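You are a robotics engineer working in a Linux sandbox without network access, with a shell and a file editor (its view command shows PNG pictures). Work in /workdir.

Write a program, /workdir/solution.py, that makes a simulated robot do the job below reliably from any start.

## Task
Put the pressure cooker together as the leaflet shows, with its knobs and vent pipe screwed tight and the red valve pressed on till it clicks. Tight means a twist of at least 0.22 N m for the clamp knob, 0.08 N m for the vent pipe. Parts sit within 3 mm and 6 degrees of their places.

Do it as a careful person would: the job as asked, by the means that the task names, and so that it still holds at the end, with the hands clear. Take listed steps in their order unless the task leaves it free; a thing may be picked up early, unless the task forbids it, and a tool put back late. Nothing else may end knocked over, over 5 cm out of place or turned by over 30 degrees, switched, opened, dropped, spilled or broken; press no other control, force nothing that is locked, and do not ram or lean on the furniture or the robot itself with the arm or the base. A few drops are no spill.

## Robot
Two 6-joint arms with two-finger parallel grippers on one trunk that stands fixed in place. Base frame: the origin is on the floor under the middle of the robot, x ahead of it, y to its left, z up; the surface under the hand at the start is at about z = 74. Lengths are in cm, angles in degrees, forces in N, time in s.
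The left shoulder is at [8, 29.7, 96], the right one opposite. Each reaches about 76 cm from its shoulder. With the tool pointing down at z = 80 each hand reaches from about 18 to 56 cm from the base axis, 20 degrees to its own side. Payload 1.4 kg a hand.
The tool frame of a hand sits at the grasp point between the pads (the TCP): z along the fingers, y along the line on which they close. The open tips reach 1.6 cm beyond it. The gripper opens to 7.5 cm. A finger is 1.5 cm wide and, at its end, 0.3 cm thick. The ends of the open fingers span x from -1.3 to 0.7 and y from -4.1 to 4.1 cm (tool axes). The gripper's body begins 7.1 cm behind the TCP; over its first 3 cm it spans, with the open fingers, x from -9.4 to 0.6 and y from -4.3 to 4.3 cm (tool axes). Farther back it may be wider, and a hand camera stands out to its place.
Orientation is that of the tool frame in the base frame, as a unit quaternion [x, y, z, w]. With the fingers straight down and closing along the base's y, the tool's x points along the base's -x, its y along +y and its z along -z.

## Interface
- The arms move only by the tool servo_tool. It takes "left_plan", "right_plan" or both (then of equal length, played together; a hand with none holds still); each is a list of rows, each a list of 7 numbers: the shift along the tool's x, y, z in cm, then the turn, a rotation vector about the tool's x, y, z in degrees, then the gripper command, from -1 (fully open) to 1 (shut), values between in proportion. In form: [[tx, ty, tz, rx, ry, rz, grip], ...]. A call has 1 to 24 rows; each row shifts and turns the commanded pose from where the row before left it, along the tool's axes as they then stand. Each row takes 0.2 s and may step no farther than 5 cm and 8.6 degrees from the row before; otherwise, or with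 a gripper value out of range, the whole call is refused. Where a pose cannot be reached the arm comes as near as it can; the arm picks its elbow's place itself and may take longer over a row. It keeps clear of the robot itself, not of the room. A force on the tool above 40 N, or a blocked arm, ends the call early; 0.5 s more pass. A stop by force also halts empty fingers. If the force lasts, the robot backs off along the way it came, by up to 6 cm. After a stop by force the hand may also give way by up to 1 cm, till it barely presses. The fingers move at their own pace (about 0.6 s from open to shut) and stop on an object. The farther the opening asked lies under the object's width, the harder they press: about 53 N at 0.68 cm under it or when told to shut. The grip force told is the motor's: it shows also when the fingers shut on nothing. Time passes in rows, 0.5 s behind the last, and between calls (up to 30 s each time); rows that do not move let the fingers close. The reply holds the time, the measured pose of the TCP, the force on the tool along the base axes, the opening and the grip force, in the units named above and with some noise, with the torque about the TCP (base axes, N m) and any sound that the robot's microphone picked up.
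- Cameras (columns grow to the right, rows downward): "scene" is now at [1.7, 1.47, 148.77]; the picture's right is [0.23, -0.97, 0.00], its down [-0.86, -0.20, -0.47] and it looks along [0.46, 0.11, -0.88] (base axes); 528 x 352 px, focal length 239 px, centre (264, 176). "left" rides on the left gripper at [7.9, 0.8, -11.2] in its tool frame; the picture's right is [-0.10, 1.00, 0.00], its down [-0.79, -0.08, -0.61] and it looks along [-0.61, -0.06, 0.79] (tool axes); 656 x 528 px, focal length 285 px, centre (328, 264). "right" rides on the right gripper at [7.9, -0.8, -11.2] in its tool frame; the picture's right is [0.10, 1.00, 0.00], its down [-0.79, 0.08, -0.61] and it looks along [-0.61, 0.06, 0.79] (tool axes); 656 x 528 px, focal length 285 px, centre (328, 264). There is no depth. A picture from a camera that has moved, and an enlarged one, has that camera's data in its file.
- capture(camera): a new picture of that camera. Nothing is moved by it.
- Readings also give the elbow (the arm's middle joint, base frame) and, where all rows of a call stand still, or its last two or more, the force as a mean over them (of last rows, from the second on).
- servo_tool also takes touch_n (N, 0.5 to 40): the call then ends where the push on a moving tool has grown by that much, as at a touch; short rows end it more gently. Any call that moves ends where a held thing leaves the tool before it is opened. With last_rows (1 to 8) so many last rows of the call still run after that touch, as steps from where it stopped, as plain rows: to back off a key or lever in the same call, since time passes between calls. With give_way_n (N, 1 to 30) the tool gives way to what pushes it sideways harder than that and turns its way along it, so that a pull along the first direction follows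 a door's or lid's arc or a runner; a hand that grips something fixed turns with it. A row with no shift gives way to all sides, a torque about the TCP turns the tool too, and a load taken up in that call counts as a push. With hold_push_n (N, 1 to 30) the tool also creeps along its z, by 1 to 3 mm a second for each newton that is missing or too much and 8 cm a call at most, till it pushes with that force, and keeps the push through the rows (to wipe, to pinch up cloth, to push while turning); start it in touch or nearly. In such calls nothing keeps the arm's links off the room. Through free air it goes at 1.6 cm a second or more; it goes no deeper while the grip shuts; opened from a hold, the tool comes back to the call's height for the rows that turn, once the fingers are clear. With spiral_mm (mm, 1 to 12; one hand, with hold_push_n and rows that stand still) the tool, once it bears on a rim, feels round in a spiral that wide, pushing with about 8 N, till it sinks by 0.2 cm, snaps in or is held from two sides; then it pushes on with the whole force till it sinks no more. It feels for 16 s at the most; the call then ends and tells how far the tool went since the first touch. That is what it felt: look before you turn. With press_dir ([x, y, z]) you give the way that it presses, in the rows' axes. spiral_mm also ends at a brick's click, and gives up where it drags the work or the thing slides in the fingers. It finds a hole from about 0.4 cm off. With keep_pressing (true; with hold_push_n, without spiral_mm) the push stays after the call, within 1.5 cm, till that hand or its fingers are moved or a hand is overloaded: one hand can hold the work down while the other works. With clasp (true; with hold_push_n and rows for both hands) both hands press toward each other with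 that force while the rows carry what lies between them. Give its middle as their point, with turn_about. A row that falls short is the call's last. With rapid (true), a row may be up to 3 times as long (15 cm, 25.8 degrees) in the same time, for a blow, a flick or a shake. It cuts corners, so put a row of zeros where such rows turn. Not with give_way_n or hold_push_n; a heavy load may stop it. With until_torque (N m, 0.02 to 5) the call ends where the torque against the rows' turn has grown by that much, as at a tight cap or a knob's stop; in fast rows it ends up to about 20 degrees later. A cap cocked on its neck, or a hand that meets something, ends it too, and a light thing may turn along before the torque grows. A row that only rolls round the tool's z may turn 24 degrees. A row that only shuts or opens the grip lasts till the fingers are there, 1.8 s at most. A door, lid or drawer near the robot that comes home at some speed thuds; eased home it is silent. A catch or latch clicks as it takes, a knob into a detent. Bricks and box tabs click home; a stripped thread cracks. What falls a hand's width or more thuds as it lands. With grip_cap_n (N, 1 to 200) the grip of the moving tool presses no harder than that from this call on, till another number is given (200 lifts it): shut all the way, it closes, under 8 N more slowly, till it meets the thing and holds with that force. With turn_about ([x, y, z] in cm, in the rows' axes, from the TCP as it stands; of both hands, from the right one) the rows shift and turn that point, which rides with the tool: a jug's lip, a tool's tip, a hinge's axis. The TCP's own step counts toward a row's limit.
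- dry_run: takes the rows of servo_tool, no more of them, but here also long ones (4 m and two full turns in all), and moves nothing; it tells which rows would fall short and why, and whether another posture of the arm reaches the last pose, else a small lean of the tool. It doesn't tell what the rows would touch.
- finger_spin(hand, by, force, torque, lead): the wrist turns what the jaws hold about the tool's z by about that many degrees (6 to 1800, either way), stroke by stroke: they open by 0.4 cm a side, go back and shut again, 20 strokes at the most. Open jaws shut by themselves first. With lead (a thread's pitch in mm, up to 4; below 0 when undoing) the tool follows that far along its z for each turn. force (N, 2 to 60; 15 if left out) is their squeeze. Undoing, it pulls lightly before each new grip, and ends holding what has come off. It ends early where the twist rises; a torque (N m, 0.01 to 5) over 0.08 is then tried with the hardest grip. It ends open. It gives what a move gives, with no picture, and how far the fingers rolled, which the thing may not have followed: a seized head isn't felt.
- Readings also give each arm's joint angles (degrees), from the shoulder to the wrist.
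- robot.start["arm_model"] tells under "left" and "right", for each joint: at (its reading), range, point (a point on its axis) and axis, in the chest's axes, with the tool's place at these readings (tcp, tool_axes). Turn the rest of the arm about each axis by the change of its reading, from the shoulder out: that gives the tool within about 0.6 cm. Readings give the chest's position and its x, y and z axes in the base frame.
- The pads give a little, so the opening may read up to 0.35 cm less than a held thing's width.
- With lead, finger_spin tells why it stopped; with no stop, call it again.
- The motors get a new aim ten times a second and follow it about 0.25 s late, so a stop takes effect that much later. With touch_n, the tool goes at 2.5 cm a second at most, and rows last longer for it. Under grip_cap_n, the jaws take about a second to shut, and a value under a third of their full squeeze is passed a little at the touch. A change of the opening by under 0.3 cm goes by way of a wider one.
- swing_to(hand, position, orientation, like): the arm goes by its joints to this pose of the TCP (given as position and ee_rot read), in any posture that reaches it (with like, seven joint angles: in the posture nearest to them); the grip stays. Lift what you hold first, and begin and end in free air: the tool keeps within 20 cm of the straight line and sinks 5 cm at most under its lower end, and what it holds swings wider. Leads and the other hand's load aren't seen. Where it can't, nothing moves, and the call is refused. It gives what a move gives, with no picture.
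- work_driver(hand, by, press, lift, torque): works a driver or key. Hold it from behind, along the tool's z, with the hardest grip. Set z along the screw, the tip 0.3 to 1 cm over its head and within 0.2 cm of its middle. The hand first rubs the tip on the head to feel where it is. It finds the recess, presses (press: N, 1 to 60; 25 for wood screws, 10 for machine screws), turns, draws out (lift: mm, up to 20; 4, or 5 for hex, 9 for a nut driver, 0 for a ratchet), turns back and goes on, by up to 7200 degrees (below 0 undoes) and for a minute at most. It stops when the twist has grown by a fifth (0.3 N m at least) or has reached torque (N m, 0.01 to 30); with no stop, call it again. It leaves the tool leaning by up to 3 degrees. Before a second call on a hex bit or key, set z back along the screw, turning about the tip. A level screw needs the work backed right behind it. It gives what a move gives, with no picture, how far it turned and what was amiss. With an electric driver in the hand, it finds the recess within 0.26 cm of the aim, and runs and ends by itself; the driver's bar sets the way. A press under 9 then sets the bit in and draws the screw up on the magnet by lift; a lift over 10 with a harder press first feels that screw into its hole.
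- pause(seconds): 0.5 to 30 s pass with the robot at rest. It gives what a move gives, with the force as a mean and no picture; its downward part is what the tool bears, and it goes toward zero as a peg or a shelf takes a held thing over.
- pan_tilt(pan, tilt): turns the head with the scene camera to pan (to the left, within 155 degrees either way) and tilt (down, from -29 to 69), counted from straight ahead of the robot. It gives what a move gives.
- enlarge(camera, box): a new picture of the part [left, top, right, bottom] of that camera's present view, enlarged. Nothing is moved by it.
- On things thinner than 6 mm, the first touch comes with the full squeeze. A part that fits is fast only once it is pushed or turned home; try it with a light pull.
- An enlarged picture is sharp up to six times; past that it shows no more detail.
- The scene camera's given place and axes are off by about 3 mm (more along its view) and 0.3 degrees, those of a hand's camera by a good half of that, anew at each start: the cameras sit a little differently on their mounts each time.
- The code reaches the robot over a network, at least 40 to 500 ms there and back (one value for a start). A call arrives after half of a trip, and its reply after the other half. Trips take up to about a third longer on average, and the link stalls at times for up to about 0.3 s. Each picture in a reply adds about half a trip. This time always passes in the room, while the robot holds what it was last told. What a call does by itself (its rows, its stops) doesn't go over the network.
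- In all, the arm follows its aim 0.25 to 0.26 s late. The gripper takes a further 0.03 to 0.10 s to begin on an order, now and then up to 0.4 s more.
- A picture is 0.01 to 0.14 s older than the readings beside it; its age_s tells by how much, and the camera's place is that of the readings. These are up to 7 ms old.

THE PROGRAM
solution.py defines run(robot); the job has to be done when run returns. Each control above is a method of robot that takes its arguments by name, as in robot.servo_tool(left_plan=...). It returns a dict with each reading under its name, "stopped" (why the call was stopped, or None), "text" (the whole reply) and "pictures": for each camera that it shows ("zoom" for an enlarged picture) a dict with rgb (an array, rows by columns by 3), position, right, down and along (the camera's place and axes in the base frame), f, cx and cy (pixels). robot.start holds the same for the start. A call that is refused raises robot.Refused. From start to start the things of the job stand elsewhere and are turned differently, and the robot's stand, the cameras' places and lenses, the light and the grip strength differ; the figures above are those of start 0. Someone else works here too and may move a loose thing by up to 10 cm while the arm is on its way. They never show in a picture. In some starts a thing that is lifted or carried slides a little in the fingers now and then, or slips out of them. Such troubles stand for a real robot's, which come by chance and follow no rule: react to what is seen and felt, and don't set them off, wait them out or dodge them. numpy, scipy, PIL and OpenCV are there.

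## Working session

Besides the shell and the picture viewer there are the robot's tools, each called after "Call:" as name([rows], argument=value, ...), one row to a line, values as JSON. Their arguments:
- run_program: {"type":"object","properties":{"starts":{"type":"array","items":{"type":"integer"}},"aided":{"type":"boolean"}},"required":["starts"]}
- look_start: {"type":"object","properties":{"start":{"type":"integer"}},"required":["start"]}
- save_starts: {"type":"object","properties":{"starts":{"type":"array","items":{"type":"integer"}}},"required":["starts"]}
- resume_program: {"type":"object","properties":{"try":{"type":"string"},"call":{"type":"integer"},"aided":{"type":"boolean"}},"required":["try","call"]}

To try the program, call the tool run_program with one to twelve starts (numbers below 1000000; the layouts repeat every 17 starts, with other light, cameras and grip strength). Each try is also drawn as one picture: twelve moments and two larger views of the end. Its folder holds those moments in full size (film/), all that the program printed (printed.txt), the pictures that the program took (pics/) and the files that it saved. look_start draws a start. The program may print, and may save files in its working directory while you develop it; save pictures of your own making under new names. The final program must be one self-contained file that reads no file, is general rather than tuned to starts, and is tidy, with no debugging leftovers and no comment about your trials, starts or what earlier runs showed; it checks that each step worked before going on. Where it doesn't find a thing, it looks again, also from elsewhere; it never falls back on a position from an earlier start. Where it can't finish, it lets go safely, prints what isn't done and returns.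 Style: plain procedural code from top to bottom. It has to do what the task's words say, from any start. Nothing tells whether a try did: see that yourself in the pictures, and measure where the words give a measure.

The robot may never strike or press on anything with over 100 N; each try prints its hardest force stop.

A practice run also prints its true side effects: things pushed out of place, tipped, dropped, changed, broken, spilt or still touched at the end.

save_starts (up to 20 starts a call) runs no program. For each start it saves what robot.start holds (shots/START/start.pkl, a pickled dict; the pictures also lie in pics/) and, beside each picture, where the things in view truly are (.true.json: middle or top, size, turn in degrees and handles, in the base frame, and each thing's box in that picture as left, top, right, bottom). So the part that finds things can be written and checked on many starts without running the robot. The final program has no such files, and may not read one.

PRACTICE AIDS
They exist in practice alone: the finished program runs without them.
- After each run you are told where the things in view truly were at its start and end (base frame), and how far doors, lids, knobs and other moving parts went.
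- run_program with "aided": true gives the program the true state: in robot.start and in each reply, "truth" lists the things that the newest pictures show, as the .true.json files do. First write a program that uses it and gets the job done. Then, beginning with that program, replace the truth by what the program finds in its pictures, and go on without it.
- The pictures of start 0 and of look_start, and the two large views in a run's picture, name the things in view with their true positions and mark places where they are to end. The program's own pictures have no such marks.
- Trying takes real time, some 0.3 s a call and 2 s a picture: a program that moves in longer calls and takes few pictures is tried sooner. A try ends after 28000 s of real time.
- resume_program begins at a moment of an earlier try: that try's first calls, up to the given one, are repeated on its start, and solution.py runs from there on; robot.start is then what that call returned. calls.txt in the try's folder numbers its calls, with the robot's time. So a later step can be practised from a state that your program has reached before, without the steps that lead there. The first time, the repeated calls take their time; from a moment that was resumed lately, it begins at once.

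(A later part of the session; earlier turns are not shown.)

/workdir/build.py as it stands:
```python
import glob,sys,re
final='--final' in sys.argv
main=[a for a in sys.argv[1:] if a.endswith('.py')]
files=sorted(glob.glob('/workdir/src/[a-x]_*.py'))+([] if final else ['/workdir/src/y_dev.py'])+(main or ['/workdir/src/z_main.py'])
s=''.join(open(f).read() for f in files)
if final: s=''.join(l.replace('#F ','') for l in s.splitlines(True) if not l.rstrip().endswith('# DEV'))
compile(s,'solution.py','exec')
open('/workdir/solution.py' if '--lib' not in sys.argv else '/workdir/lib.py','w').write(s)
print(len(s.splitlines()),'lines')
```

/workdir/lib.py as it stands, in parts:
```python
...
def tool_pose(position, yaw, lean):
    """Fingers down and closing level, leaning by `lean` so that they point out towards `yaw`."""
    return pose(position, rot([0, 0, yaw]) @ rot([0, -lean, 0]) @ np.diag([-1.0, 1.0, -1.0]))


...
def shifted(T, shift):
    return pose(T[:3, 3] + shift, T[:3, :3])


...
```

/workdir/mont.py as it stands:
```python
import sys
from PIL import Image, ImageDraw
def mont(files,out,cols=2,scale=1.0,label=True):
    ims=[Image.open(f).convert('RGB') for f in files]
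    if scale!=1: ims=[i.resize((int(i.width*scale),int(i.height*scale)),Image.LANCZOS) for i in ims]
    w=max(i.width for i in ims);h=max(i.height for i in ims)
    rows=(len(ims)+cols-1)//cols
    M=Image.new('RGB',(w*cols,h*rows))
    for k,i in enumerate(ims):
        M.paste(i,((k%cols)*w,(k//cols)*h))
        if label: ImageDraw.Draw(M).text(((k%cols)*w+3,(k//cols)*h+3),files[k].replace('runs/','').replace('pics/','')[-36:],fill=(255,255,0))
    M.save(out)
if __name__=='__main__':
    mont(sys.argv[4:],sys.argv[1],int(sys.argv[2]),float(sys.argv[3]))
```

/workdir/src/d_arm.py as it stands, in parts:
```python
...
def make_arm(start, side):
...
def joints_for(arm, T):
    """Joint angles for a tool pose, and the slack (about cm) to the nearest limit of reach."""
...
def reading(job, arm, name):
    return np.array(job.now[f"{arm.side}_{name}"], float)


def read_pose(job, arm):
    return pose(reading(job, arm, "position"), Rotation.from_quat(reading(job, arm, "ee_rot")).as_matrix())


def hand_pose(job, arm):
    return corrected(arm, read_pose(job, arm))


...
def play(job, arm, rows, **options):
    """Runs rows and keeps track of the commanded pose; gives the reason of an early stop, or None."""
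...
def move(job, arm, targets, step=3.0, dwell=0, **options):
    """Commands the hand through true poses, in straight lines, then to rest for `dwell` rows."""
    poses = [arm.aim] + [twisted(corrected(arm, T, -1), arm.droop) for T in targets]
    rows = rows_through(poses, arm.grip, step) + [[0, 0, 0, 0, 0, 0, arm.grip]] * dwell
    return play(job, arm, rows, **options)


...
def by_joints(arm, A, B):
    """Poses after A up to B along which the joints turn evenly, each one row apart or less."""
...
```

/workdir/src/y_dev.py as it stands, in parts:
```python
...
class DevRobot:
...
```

```bash
cd /workdir && cat > exp/reach.py <<'EOF'


def run(robot):
    robot = DevRobot(robot)
    job = SimpleNamespace(robot=robot, now=robot.start, things={}, heard=[], shifts=[], doubted=[], tried=[])
    job.arms = {side: make_arm(robot.start, side) for side in ("left", "right")}
    arm = job.arms['left']
    f = open('log.txt', 'w')
    def show(T):
        q, slack = joints_for(arm, T)
        print(T[:3, 3], round(slack, 2), 'got', read_pose(job, arm)[:3, 3] - T[:3, 3], 'q', reading(job, arm, 'joint angles').round(0), 'mine', q[1:4].round(0), round(job.now['time_s'], 1), [l[14:] for l in job.now['text'].splitlines() if 'reach' in l], file=f)
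    for start, yaw, lean, way in (([49, 14, 92], -19, 10, [0.7, -0.25, 0]), ([52, 13, 91], 52, 25, [0.7, -0.25, 0])):
        T = tool_pose(start, yaw, lean)
        move(job, arm, by_joints(arm, hand_pose(job, arm), T)); show(T)
        for k in range(10):
            T = shifted(T, np.array(way)); move(job, arm, [T], 1.5); show(T)
        play(job, arm, [[0, 0, 0, 0, 0, 0, -1]] * 5); show(T)
        T = tool_pose(start, yaw, lean); move(job, arm, [T], 1.5); show(T)
EOF
python3 build.py exp/reach.py; python3 mont.py /tmp/m.png 3 0.7 runs/030_start177/looks/0518* runs/030_start177/looks/0520* runs/030_start177/looks/0563*
```

```text
2122 lines
```

Call:
run_program(starts=[7], aided=true)

```text
start 7: the program ran to its end; ended at 47 s after 26 calls; force stops 12, the hardest at 40 N; side effects: none; picture: runs/031_start7/film.png
truly, at the start (base frame, cm): pressure cooker pot middle [62.1, -5.5, 81.5], turned -90.0 degrees; steamer basket middle [47.7, -27.5, 79.1], turned -137.0 degrees; sealing ring middle [67.6, -39.5, 76.4], turned -90.0 degrees; pressure cooker lid middle [66.6, 23.0, 77.9], turned -90.0 degrees; pressure weight middle [41.1, -18.2, 75.4], turned -125.0 degrees; clamp knob middle [46.6, 16.8, 76.5], turned -85.0 degrees; clamp knob middle [53.1, 37.7, 75.5], turned -142.0 degrees; vent pipe middle [50.4, 10.3, 77.2], turned -158.0 degrees; safety valve middle [43.6, 34.7, 76.1], turned 90.0 degrees
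truly, at the end (base frame, cm): pressure cooker pot middle [62.1, -5.5, 81.5], turned -90.0 degrees; steamer basket middle [47.7, -27.5, 79.1], turned -137.0 degrees; sealing ring middle [67.6, -39.5, 76.4], turned -90.0 degrees; pressure cooker lid middle [66.6, 23.0, 77.9], turned -90.0 degrees; pressure weight middle [41.1, -18.2, 75.4], turned -125.0 degrees; clamp knob middle [46.6, 16.8, 76.5], turned -85.0 degrees; clamp knob middle [53.1, 37.7, 75.5], turned -142.0 degrees; vent pipe middle [50.1, 10.4, 77.2], turned -159.0 degrees; safety valve middle [43.6, 34.7, 76.1], turned 90.0 degrees; draining board middle [60.1, -7.5, 75.0], turned -90.0 degrees; cooker leaflet middle [91.4, -6.6, 87.3], turned -90.0 degrees
54.56 11.94 83.05] F [-1.9 -0.4 -1.7] T [ 0.01  0.04 -0.01] gap 7.5 stopped in row 3 (left hand): the force on the tool passed its limit at 40  ["out of reach, w 2 (row 2: the arm can't take that pose from this posture; short by 0.7 cm and 0.0 degree"]
[10 18s] call 6 [54.6  11.93 81.18] F [-5.8  1.9 -2.2] T [-0.01  0.04  0.01] gap 7.5 stopped in row 3 (left hand): the force on the tool passed its limit at 40  ["out of reach, w 2 (row 2: the arm can't take that pose from this posture; short by 0.4 cm and 0.0 degree"]
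[11 19s] call 8 [54.1  12.16 80.58] F [-0.9  0.1 -1.4] T [ 0.02  0.03 -0.01] gap 7.5 stopped in row 3 (left hand): the force on the tool passed its limit at 40  ["out of reach, w 2 (row 2: the arm can't take that pose from this posture; short by 0.6 cm and 0.0 degree"]
[18 32s] call 1 [59.21  9.93 91.69] F [-14.6   6.7  -6.7] T [-0.23 -0.53  0.01] gap 7.5  
[19 33s] call 1 [58.49 10.3  86.72] F [-9.5  4.8 -5.4] T [ 0.01 -0.02  0.04] gap 7.5 stopped in row 1 (left hand): the force on the tool passed its limit at 40  ['out of reach, w 1 (row 1: joint 4 at its end (1 is at the shoulder); short by 0.7 cm and 0.0 degrees)']
[20 35s] call 4 [58.25 10.47 85.4 ] F [-1.3  1.2 -1.4] T [-0.03  0.01 -0.02] gap 7.5 stopped in row 3 (left hand): the force on the tool passed its limit at 40  ["out of reach, w 2 (row 2: the arm can't take that pose from this posture; short by 1.0 cm and 2.0 degree"]
[21 36s] call 4 [58.15 10.61 84.92] F [ 1.4 -1.5  0.5] T [ 0.02  0.01 -0.02] gap 7.5 stopped in row 2 (left hand): the force on the tool passed its limit at 40  ["out of reach, w 1 (row 1: the arm can't take that pose from this posture; short by 0.4 cm and 1.0 degree"]
[22 38s] call 5 [56.84 11.15 80.34] F [-0.9 -0.3 -0.9] T [ 0.    0.02 -0.03] gap 7.5 stopped in row 2 (left hand): the force on the tool passed its limit at 40  ["out of reach, w 1 (row 1: the arm can't take that pose from this posture; short by 0.4 cm and 0.0 degree"]
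[23 40s] call 8 [56.74 11.17 80.05] F [-3.5  1.2 -1. ] T [ 0.   -0.04  0.  ] gap 7.5 stopped in row 4 (left hand): the force on the tool passed its limit at 40  ["out of reach, w 3 (row 3: the arm can't take that pose from this posture; short by 1.5 cm and 0.0 degree"]
[24 42s] call 8 [56.96 11.04 80.28] F [-3.3  1.7 -1.4] T [ 0.   -0.01 -0.01] gap 7.5 stopped in row 3 (left hand): the force on the tool passed its limit at 40  ["out of reach, w 2 (row 2: the arm can't take that pose from this posture; short by 0.8 cm and 0.0 degree"]
```

View /tmp/m.png

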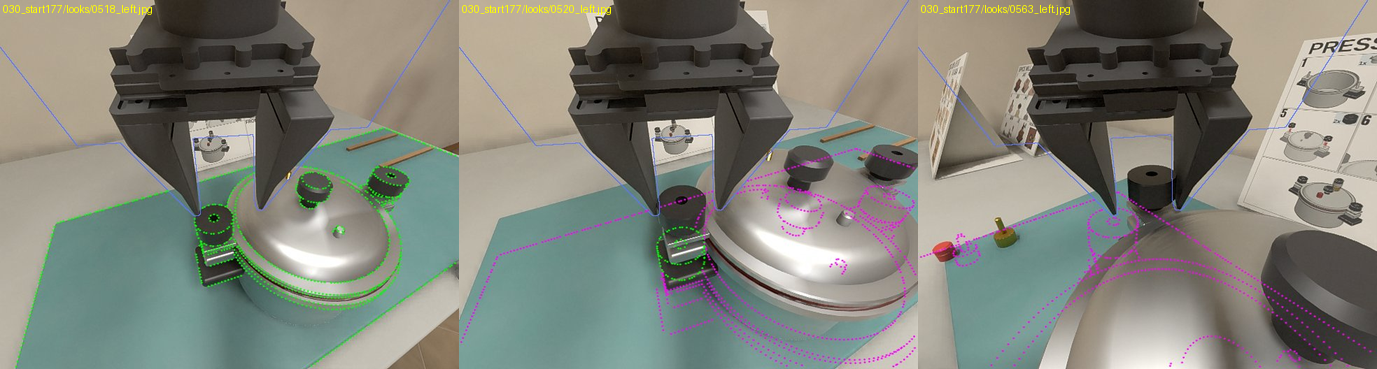

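```bash
cd /workdir && cut -c1-250 runs/031_start7/log.txt
```

```text
[49. 14. 92.] 3.09 got [ 0.04 -0.1   0.09] q [20. 46.  0. 53. 71. 90.  2.] mine [46. 54. 71.] 3.4 []
[49.7  13.75 92.  ] 2.41 got [ 0.05 -0.08  0.09] q [20. 48.  0. 48. 73. 90.  2.] mine [48. 49. 73.] 4.6 []
[50.4 13.5 92. ] 1.74 got [ 0.04 -0.16  0.07] q [20. 52.  0. 43. 76. 90.  2.] mine [51. 44. 75.] 5.8 []
[51.1  13.25 92.  ] 1.06 got [ 0.07 -0.13 -0.04] q [20. 55.  0. 36. 79. 90.  2.] mine [55. 37. 78.] 6.9 []
[51.8 13.  92. ] 0.38 got [ 3.14 -1.24  0.42] q [20. 61.  0. 26. 76. 90.  2.] mine [60. 28. 83.] 8.0 []
[52.5  12.75 92.  ] -0.35 got [ 3.67 -1.39 -5.49] q [20. 66.  0. 27. 70. 90.  2.] mine [67. 14. 89.] 9.8 []
[53.2 12.5 92. ] -0.99 got [ 2.18 -0.83 -6.08] q [20. 68.  0. 27. 72. 90.  2.] mine [67. 14. 89.] 11.5 ["of reach, approached as far as the arm can: row 3 (row 3: the arm can't take that pose from this posture; short by 0.6 cm and 1.0 degrees)"]
[53.9  12.25 92.  ] -1.68 got [ 1.24 -0.54 -8.26] q [20. 69.  0. 29. 70. 90.  2.] mine [67. 14. 89.] 13.6 ["of reach, approached as far as the arm can: row 3 (row 3: the arm can't take that pose from this posture; short by 1.2 cm and 1.0 degrees)"]
[54.6 12.  92. ] -2.36 got [-0.04 -0.06 -8.95] q [20. 70.  0. 28. 72. 90.  2.] mine [68. 14. 88.] 15.4 ["of reach, approached as far as the arm can: row 2 (row 2: the arm can't take that pose from this posture; short by 0.7 cm and 0.0 degrees)"]
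[55.3  11.75 92.  ] -3.05 got [ -0.7    0.18 -10.82] q [20. 72.  0. 28. 71. 90.  2.] mine [68. 14. 88.] 17.5 ["of reach, approached as far as the arm can: row 2 (row 2: the arm can't take that pose from this posture; short by 0.4 cm and 0.0 degrees)"
[56.  11.5 92. ] -3.74 got [ -1.9    0.66 -11.42] q [20. 73.  0. 28. 71. 90.  2.] mine [68. 14. 88.] 19.4 ["of reach, approached as far as the arm can: row 2 (row 2: the arm can't take that pose from this posture; short by 0.6 cm and 0.0 degrees)"]
[56.  11.5 92. ] -3.74 got [ -1.83   0.6  -11.05] q [20. 71.  0. 32. 69. 90.  2.] mine [68. 14. 88.] 21.4 []
[49. 14. 92.] 3.09 got [ 0.08 -0.14  0.46] q [20. 44.  0. 56. 69. 90.  2.] mine [46. 54. 71.] 24.1 []
[52. 13. 91.] 2.34 got [ 0.04 -0.01  0.68] q [ 24.  48.   0.  51.  73. 114.  74.] mine [50. 48. 75.] 27.2 []
[52.7  12.75 91.  ] 1.66 got [ 0.01 -0.08  0.67] q [ 24.  50.   0.  46.  75. 114.  74.] mine [53. 43. 77.] 28.3 []
[53.4 12.5 91. ] 0.98 got [ 0.04 -0.1   0.6 ] q [ 24.  54.   0.  40.  78. 114.  74.] mine [57. 36. 81.] 29.4 []
[54.1  12.25 91.  ] 0.29 got [ 1.16 -0.56  1.03] q [ 24.  58.   0.  32.  79. 114.  74.] mine [62. 26. 85.] 30.6 []
[54.8 12.  91. ] -0.84 got [ 4.41 -2.07  0.69] q [ 24.  65.   0.  20.  75. 114.  74.] mine [68. 14. 91.] 31.9 []
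[55.5  11.75 91.  ] -1.08 got [ 2.99 -1.45 -4.28] q [ 24.  67.   0.  28.  71. 114.  74.] mine [69. 14. 91.] 33.3 ['of reach, approached as far as the arm can: row 1 (row 1: joint 4 at its end (1 is at the shoulder); short by 0.7 cm and 0.0 degrees)']
[56.2 11.5 91. ] -1.77 got [ 2.05 -1.03 -5.6 ] q [ 23.  69.   0.  26.  72. 114.  74.] mine [69. 14. 91.] 34.9 ["of reach, approached as far as the arm can: row 2 (row 2: the arm can't take that pose from this posture; short by 1.0 cm and 2.0 degrees)
[56.9  11.25 91.  ] -2.46 got [ 1.25 -0.64 -6.08] q [ 23.  69.   0.  27.  72. 114.  74.] mine [69. 14. 90.] 36.5 ["of reach, approached as far as the arm can: row 1 (row 1: the arm can't take that pose from this posture; short by 0.4 cm and 1.0 degre
[57.6 11.  91. ] -3.15 got [ -0.76   0.15 -10.66] q [ 23.  74.   0.  28.  72. 114.  74.] mine [69. 14. 90.] 38.5 ["of reach, approached as far as the arm can: row 1 (row 1: the arm can't take that pose from this posture; short by 0.4 cm and 0.0 degre
[58.3  10.75 91.  ] -3.84 got [ -1.56   0.42 -10.95] q [ 23.  74.   0.  28.  72. 114.  74.] mine [70. 14. 90.] 40.4 ["of reach, approached as far as the arm can: row 3 (row 3: the arm can't take that pose from this posture; short by 1.5 cm and 0.0 de
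[59.  10.5 91. ] -4.53 got [ -2.04   0.54 -10.72] q [ 23.  74.   0.  27.  72. 114.  74.] mine [70. 14. 90.] 42.1 ["of reach, approached as far as the arm can: row 2 (row 2: the arm can't take that pose from this posture; short by 0.8 cm and 0.0 degre
[59.  10.5 91. ] -4.53 got [ -2.08   0.56 -10.72] q [ 23.  74.   0.  27.  72. 114.  74.] mine [70. 14. 90.] 44.2 []
[52. 13. 91.] 2.34 got [-0.07  0.05  0.47] q [ 24.  50.   0.  48.  76. 114.  74.] mine [50. 48. 75.] 46.8 []
```

```bash
cd /workdir; cat > exp/tight.py <<'EOF'
import sys,re,glob,ast,os
for d in sorted(glob.glob(f'/workdir/runs/{sys.argv[1]}_start*')):
    f=d+'/log.txt' if os.path.exists(d+'/log.txt') else d+'/printed.txt'
    L=open(f).read().splitlines(); out=[]; last=None; ev=[]
    for l in L:
        m=re.search(r'stroke (\w+ \w+) (\d+) off \[\s*(\S+)\s+(\S+)\s+(\S+)\s*\] pot \[.*?\] (\S+)(?:.*rel yaw (\S+))?',l)
        if m: last=[m[1],int(m[2]),float(m[4]),float(m[6]),m[7],[],'']; ev.append(last)
        m=re.search(r'creep (\d+) (\S+)',l)
        if m: last[5].append(f'{m[1]}:{float(m[2])*100:.0f}')
        if 'torque grew' in l and last: last[6]='STOP'
    print(d.split('_')[-1])
    for e in ev:
        if e[5]: print('   ',e[0][:5],e[1],'h',e[2],'pot',e[3],'rel',e[4],' '.join(e[5]))
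    fin=[l for l in L if l.startswith('FINAL')]
    if fin:
        T=ast.literal_eval(fin[0][6:fin[0].index(' real')]); p=[t for t in T if t[0]=='pot']
        if p: print('    end rel',[(t[0][0]+('L' if t[1][1]>p[0][1][1] else 'R'),round((t[2]-p[0][2]+180)%360-180)) for t in T if t[0] in('knob','pipe')],'pot',p[0][2]+90)
EOF
python3 exp/tight.py 030
```

```text
start171
    right 2303 h 0.23 pot -3.2 rel -43.0 3:24 6:30 9:29 12:36 15:42
    left  2183 h 0.03 pot -6.5 rel 56.0 3:20 6:19 12:25 15:38 18:47
    right 2315 h 0.12 pot -9.7 rel -53.0 3:33 6:44
    vent  1083 h 0.15 pot -12.0 rel 80.0 3:15 6:12 9:16 12:25 15:39
    end rel [('kL', 49), ('kR', -52), ('pR', 70)] pot -14.0
start172
    right 2238 h 0.11 pot -1.7 rel -49.0 3:20 6:27 9:32 12:28 15:35 18:45
    left  2253 h 0.01 pot -6.4 rel 82.0 3:13 9:24 12:23 15:40 18:45
    right 2253 h 0.01 pot -9.7 rel -57.0 3:34 6:26 9:47
    vent  1075 h 0.11 pot -11.3 rel 113.0 3:6 9:13 12:20 15:33
    end rel [('kR', -57), ('kL', 72), ('pR', 104)] pot -11.0
start173
    right 2254 h 0.1 pot -3.3 rel -95.0 3:13 9:28 12:30 15:33 18:33 21:39 24:42
    left  2170 h 0.06 pot -6.5 rel 49.0 3:14 9:18 15:39 18:45
    right 2275 h -0.0 pot -11.2 rel -111.0 3:32 6:45
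    vent  1080 h 0.15 pot -12.4 rel -146.0 3:11 9:30 12:26
    end rel [('kR', -111), ('kL', 42), ('pR', -151)] pot -13.0
start175
    right 2243 h 0.06 pot -2.8 rel -168.0 3:8 9:16 15:20 18:28 21:37 24:33 27:32 30:40
    left  2157 h 0.08 pot -6.6 rel 2.0 3:13 9:21 12:23 15:41 18:44
    right 2269 h 0.0 pot -9.0 rel 173.0 3:29 6:50
    vent  1077 h 0.16 pot -10.9 rel -34.0 3:8 9:6 15:33
    end rel [('kR', 174), ('kL', -7), ('pR', -46)] pot -11.0
start177
    right 2222 h 0.01 pot -2.1 rel 91.0 3:3 9:24 12:9 18:35 21:24 24:18 30:26 33:42
    right 2254 h -0.03 pot -10.7 rel 68.0 3:11 9:25 12:28 15:52
    right 2267 h -0.05 pot -24.2 rel 66.0 3:29 6:31 9:44
    right 2291 h -0.02 pot -62.9 rel 67.0 3:35 6:48
    left  2179 h 0.12 pot -65.4 rel -49.0 3:17 9:15 15:21 18:16 24:30 27:49
    right 2294 h 0.02 pot -67.7 rel 68.0 3:35 6:35
    vent  1127 h 0.06 pot -71.1 rel 73.0 3:5 9:10 15:25 18:19 21:21 24:38
    end rel [('kL', -71), ('kR', 67), ('pR', 64)] pot -71.0
start178
    right 2225 h 0.18 pot -1.3 rel -57.0 3:26 6:32 9:28 12:42
    left  2146 h 0.13 pot -4.6 rel 8.0 3:9 9:18 15:19 21:27 24:37 27:43
    right 2234 h 0.1 pot -10.1 rel -63.0 3:28 6:48
    vent  1066 h 0.21 pot -12.7 rel -108.0 3:7 9:13 12:28 15:31
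    end rel [('kR', -63), ('kL', -9), ('pR', -115)] pot -12.0
start180
    right 2220 h 0.12 pot -1.0 rel 45.0 3:16 9:34 12:37 15:40
    left  2147 h 0.11 pot -2.6 rel 8.0 3:13 9:22 12:25 15:31 18:31 21:37 24:37
    right 2232 h 0.07 pot -7.8 rel 34.0 3:31 6:45
    vent  1081 h 0.23 pot -9.7 rel 47.0 3:9 9:30 12:50
    end rel [('kL', -7), ('kR', 34), ('pR', 40)] pot -12.0
start181
    right 2223 h 0.15 pot -1.6 rel -56.0 3:19 9:25 12:28 15:30 18:32 21:43
    left  2182 h 0.17 pot -6.5 rel -145.0 3:13 9:20 12:21 15:22 18:23 21:44
    right 2241 h 0.07 pot -7.8 rel -70.0 3:34 6:50
    vent  1084 h 0.23 pot -9.8 rel -34.0 3:4 9:24 12:44
    end rel [('kR', -69), ('kL', -159), ('pR', -37)] pot -10.0
start182
    right 2246 h 0.08 pot -1.6 rel 141.0 3:21 6:22 9:19 15:36 18:41
    left  2173 h 0.06 pot -4.1 rel -75.0 3:9 9:27 12:29 15:28 18:47
    right 2261 h 0.01 pot -6.7 rel 128.0 3:25 6:25 9:45
    vent  1080 h 0.23 pot -10.6 rel -24.0 3:8 9:28 12:41
    end rel [('kL', -85), ('kR', 129), ('pR', -29)] pot -11.0
start183
    right 2246 h 0.15 pot -5.9 rel 69.0 3:19 9:31 12:31 15:35 18:40
    left  2224 h 0.2 pot -10.8 rel 87.0 3:14 9:26 12:37 15:47
    right 2260 h 0.09 pot -13.9 rel 59.0 3:24 6:46
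    vent  1081 h 0.19 pot -16.2 rel 177.0 3:12 6:9 12:36
    end rel [('kL', 79), ('kR', 59), ('pR', 171)] pot -20.0
start184
    right 2287 h 0.0 pot -1.2 rel 58.0 3:14 9:25 12:23 15:28 18:31 21:40 24:44
    left  2148 h -0.02 pot -6.5 rel 86.0 3:20 6:14 12:15 18:18 24:29 27:38 30:36
    right 2308 h -0.05 pot -11.8 rel 43.0 3:37 6:48
    vent  1085 h 0.15 pot -14.1 rel -43.0 3:13 6:9 12:36
    end rel [('kL', 65), ('kR', 42), ('pR', -50)] pot -14.0
start186
    right 2222 h -0.05 pot 0.2 rel -159.0 3:14 9:11 15:20 18:29 21:34 24:42
    left  2149 h 0.02 pot -3.2 rel -43.0 3:12 9:20 12:22 15:13 21:40 24:37
    right 2242 h -0.06 pot -9.5 rel -175.0 3:22 6:48
    vent  1090 h 0.14 pot -12.0 rel -12.0 3:7 9:11 15:28 18:25 21:23 24:30
    end rel [('kR', -175), ('kL', -56), ('pR', -21)] pot -12.0
```

```bash
cd /workdir && python3 build.py && wc -l src/*.py && cat src/d_arm.py
```

```text
2134 lines
   104 src/a_geom.py
   167 src/b_models.py
   228 src/c_vision.py
   250 src/d_arm.py
    87 src/dv.py
   170 src/e_look.py
   308 src/e_search.py
    42 src/exp_base.py
   290 src/f_hand.py
   121 src/g_screw.py
   358 src/h_steps.py
    36 src/kin0.py
    28 src/models_dev.py
   108 src/y_dev.py
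    30 src/z_main.py
  2327 total


# ---------------------------------------------------------------- the arms

UPPER_ARM, FOREARM, FOREARM_BEND, WRIST_LINK = 26.4, 25.23, 13.75, 7.38
WRIST_TO_TCP = np.array([4.38, 0.0, 16.65])
# Spread of the unknown differences between where a hand is read and where it is: joint offsets,
# sag, tilt and shift of the arm's foot, shift of the tool, and a part that each move renews.
ERROR_SPREAD = np.array([1, 1.5, 2, 1.5, 1.5, 3.5] + [0.8] * 3 + [0.5] * 2 + [0.55] * 3
                        + [0.15] * 3 + [0.1] * 3 + [0.35] * 3)


class Unfinished(Exception):
    """The job cannot go on."""


class Upset(Exception):
    """Something is not as it was thought to be; it is worth another look and another try."""


def camera_mount(picture, tool):
    """Where a hand's camera sits in the tool frame, made out from how it sees the open fingers."""
    view, fingers = make_view(picture), Thing("fingers", tool)
    given = view.pose
    fit_edges([view], [fingers], [freedom([view], [0.2] * 3, [0.2] * 3)], (7, 5, 3.5, 2.5, 1.8, 1.3))
    return inv(tool) @ (view.pose if fingers.score > 0.7 else given)


def make_arm(start, side):
    model = start["arm_model"][side]
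    chest = np.array(start["chest position"])
    foot = chest + [*model["point"][0][:2], model["point"][1][2]]
    tool = pose(start[f"{side}_position"], Rotation.from_quat(start[f"{side}_ee_rot"]).as_matrix())
    return SimpleNamespace(side=side, sign=1 if side == "left" else -1, foot=foot,
                           camera=camera_mount(start["pictures"][side], tool),
                           error=np.zeros(len(ERROR_SPREAD)), spread=np.diag(ERROR_SPREAD ** 2),
                           aim=tool, droop=np.zeros(6), grip=-1.0, held=None, hold=None, taken_at=None)


def joints_for(arm, T):
    """Joint angles for a tool pose, and the slack (about cm) to the nearest limit of reach."""
    wrist = T[:3, 3] - T[:3, :3] @ WRIST_TO_TCP - arm.foot
    swing = heading(wrist)
    M = rot([0, 0, -swing]) @ T[:3, :3]
    pitch = np.arctan2(M[0, 2], M[2, 2]) % (2 * np.pi)
    out = np.hypot(wrist[0], wrist[1]) - 2 - WRIST_LINK * np.sin(pitch)
    up = wrist[2] - WRIST_LINK * np.cos(pitch)
    span = np.hypot(out, up)
    bend = np.arccos(np.clip((span ** 2 - UPPER_ARM ** 2 - FOREARM ** 2)
                             / (2 * UPPER_ARM * FOREARM), -1, 1))
    shoulder = np.arctan2(out, up) - np.arctan2(FOREARM * np.sin(bend),
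                                                UPPER_ARM + FOREARM * np.cos(bend))
    shoulder, elbow = np.degrees(shoulder), np.degrees(bend) + FOREARM_BEND
    q = np.array([swing, shoulder, elbow, np.degrees(pitch) - shoulder - elbow,
                  -np.degrees(np.arcsin(np.clip(M[1, 2], -1, 1))),
                  np.degrees(np.arctan2(M[1, 0], M[1, 1]))])
    free = min(110 - abs(q[0]), 88 + q[1], 170 - q[2], 88 - abs(q[3]), 88 - abs(q[4]), 118 - abs(q[5]))
    return q, min(UPPER_ARM + FOREARM - span, free / 4)


def chain(arm, q):
    """The tool pose at these joint angles, with a point and the axis of each joint."""
    base = rot([0, 0, q[0]])
    points = [arm.foot, arm.foot + 2 * base[:, 0]]
    for length, angle in ((UPPER_ARM, q[1]), (FOREARM, q[1] + q[2] - FOREARM_BEND),
                          (WRIST_LINK, sum(q[1:4]))):
        points.append(points[-1] + length * (base @ rot([0, angle, 0]))[:, 2])
    wrist = base @ rot([0, sum(q[1:4]), 0]) @ rot([q[4], 0, 0])
    R = wrist @ rot([0, 0, q[5]])
    axes = np.array([UP, base[:, 1], base[:, 1], base[:, 1], wrist[:, 0], R[:, 2]])
    return pose(points[-1] + R @ WRIST_TO_TCP, R), np.array(points + points[-1:]), axes


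def error_terms(arm, T):
    """How each unknown of the arm's error shifts (cm) and turns (radians) the tool at T."""
    _, points, axes = chain(arm, joints_for(arm, T)[0])
    points, axes = np.vstack([points, arm.foot, arm.foot]), np.vstack([axes, np.eye(3)[:2]])
    turns = np.radians(np.c_[np.cross(axes, T[:3, 3] - points), axes].T)
    levers = (np.cross(T[:3, 3] - 12 * T[:3, 2] - points, -UP) * axes).sum(1) / 40
    shifts = np.eye(6)[:, :3]
    return np.hstack([turns[:, :6], (turns * levers)[:, 1:4], turns[:, 6:], shifts,
                      shifts @ T[:3, :3], shifts, np.radians(np.eye(6)[:, 3:])])


def corrected(arm, T, sign=1):
    """The true pose for a read one; with sign -1, the reading for a true pose."""
    return twisted(T, sign * error_terms(arm, T) @ arm.error)


def reading(job, arm, name):
    return np.array(job.now[f"{arm.side}_{name}"], float)


def read_pose(job, arm):
    return pose(reading(job, arm, "position"), Rotation.from_quat(reading(job, arm, "ee_rot")).as_matrix())


def hand_pose(job, arm):
    return corrected(arm, read_pose(job, arm))


def gap_of(job, arm):
    return float(reading(job, arm, "finger_gap"))


def rows_through(poses, grip, step):
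    """Rows that lead through the poses in steps of at most `step` cm and 8.2 degrees."""
    rows = []
    for A, B in zip(poses, poses[1:]):
        count = max(1, int(np.ceil(max(norm(B[:3, 3] - A[:3, 3]) / step,
                                       norm(rotvec(B @ inv(A))) / min(8.2, 4 * step)))))
        for k in range(count):
            change = inv(blend(A, B, k / count)) @ blend(A, B, (k + 1) / count)
            rows.append([*map(float, change[:3, 3]), *map(float, rotvec(change)), float(grip)])
    return rows


def play(job, arm, rows, **options):
    """Runs rows and keeps track of the commanded pose; gives the reason of an early stop, or None."""
    before = read_pose(job, arm)
    for first in range(0, len(rows), 24):
        job.now = job.robot.servo_tool(**{f"{arm.side}_plan": rows[first:first + 24]}, **options)
        job.heard += [line for line in job.now["text"].splitlines() if line.startswith("heard")]
        dev_call(job, arm, rows[first:first + 24])  # DEV
        for row in rows[first:first + 24]:
            arm.aim = arm.aim @ pose(row[:3], rot(row[3:6]))
        if job.now["stopped"] or "out of reach" in job.now["text"] or "hold_push_n" in options:
            arm.aim = twisted(read_pose(job, arm), arm.droop)
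        if job.now["stopped"]:
            break
    change = twist_between(before, read_pose(job, arm))
    kept = np.exp(-norm(change[:3]) / 15 - 1.5 * norm(change[3:]) - 0.1)
    fade = np.r_[np.ones(len(ERROR_SPREAD) - 6), np.full(6, kept)]
    arm.error = arm.error * fade
    arm.spread = arm.spread * np.outer(fade, fade) + np.diag((1 - fade ** 2) * ERROR_SPREAD ** 2)
    if arm.held:
        arm.held.pose = hand_pose(job, arm) @ arm.hold
    return job.now["stopped"]


def move(job, arm, targets, step=3.0, dwell=0, **options):
    """Commands the hand through true poses, in straight lines, then to rest for `dwell` rows."""
    poses = [arm.aim] + [twisted(corrected(arm, T, -1), arm.droop) for T in targets]
    rows = rows_through(poses, arm.grip, step) + [[0, 0, 0, 0, 0, 0, arm.grip]] * dwell
    return play(job, arm, rows, **options)


def learn_droop(job, arm):
    """In free air: takes up by how much the soft joints leave the hand off its command."""
    miss = twist_between(read_pose(job, arm), arm.aim) - arm.droop
    arm.droop = arm.droop + miss * np.interp(norm(miss[:3]), (0.2, 0.6), (0.6, 0.9))


def settle(job, arm, target, within=0.12, tries=4, **options):
    """Moves through free air to a true pose and works off what the joints' friction leaves."""
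    for _ in range(tries):
        stop = move(job, arm, [target], 1.5, **options)
        miss = twist_between(hand_pose(job, arm), target)
        there = norm(miss[:2]) < within and abs(miss[2]) < 1.5 * within and norm(miss[3:]) < 0.02
        if stop or there or "out of reach" in job.now["text"]:
            return stop
        if reading(job, arm, "wrist_force") @ unit(miss[:3]) < -10:
            return "the hand bears on something"
        learn_droop(job, arm)
    return None


def set_gap(job, arm, gap, **options):
    arm.grip = float(np.clip(1 - 2 * gap / FULL_GAP, -1, 1))
    play(job, arm, [[0, 0, 0, 0, 0, 0, arm.grip]], **options)


def room_for(job, balls, ignore=(), table=True):
    """The least distance from balls (x, y, z, radius) to the things, the table and the robot."""
    points, radii = balls[:, :3], balls[:, 3]
    beam = np.maximum(points[:, 0] - 15, points[:, 2] - 87)
    feet = np.hypot(points[:, 0] - 6, np.abs(points[:, 1]) - 30) - 6
    least = (np.min([beam, feet] + [points[:, 2] - TABLE_Z] * table, axis=0) - radii).min()
    for thing in job.things.values():
        near = np.linalg.norm(points - thing.pose[:3, 3], axis=1) - radii < thing.shape.size + 4
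        if near.any() and thing not in ignore:
            least = min(least, (distance_to(thing, points[near]) - radii[near]).min())
    return float(least)


def hand_room(job, T, gap, ignore=()):
    balls = hand_balls(gap)
    return room_for(job, np.c_[apply(T, balls[:, :3]), balls[:, 3]], ignore)


def thing_room(job, thing, T, ignore=()):
    skin = apply(T, thing.shape.skin)
    return room_for(job, np.c_[skin, np.zeros(len(skin))], [thing, *ignore])


def by_joints(arm, A, B):
    """Poses after A up to B along which the joints turn evenly, each one row apart or less."""
    qa, qb = joints_for(arm, A)[0], joints_for(arm, B)[0]
    coarse = [chain(arm, qa + t * (qb - qa))[0] for t in np.linspace(0, 1, 9)]
    rows = max(max(norm(Q[:3, 3] - P[:3, 3]) / 3.9, norm(rotvec(Q @ inv(P))) / 8)
               for P, Q in zip(coarse, coarse[1:]))
    count = int(8 * rows) + 1
    return [chain(arm, qa + (k + 1) / count * (qb - qa))[0] for k in range(count)]


def raised(arm, T, z):
    """A pose at height z or more over T, drawn in and leaning as far as the reach asks."""
    T = shifted(T, max(0, z - T[2, 3]) * UP)
    outward = toward(heading(T[:3, 3] - arm.foot))
    for _ in range(12):
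        if joints_for(arm, T)[1] > 0.5:
            break
        T = shifted(turned(T, 2 * np.cross(outward, UP)), -0.4 * outward)
    return T


def travel(job, arm, target):
    """Takes the hand through free air to a true pose, no higher than the things in the way ask."""
    start, gap = hand_pose(job, arm), gap_of(job, arm)
    load = [arm.held] if arm.held else []

    def room(T):
        return min([hand_room(job, T, gap, load)] + [thing_room(job, t, T @ arm.hold) for t in load])

    at_start, at_end = room(start), room(target)
    best = None
    for z in (0, 82, 85, 88, 91, 94, 97, 100, 104):
        stations = [start] + [raised(arm, T, z) for T in (start, target) if T[2, 3] < z] + [target]
        path = [T for A, B in zip(stations, stations[1:]) for T in by_joints(arm, A, B)]
        lack = 0.0
        for A, B in zip([start] + path, path):
            for T in (blend(A, B, 0.5), B):
                wanted = min(1.8, at_start + 0.25 * norm(T[:3, 3] - start[:3, 3]) - 0.2,
                             at_end + 0.25 * norm(T[:3, 3] - target[:3, 3]) - 0.2)
                lack = max(lack, wanted - room(T))
        if best is None or lack < best[0]:
            best = (lack, path)
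        if lack <= 0:
            break
    dev_note(job, "travel", target[:3, 3], "via", z, "lack", round(best[0], 2))  # DEV
    if move(job, arm, best[1], 4.2):
        raise Upset(f"the {arm.side} arm was stopped on its way: {job.now['stopped']}")
    learn_droop(job, arm)


def park(job, arm):
    """Takes an empty hand to its own side, out of the scene camera's way."""
    aside = tool_pose(arm.foot + [6, 25 * arm.sign, 5], 76 * arm.sign, 0)
    if norm(hand_pose(job, arm)[:3, 3] - aside[:3, 3]) > 4:
        travel(job, arm, aside)
```

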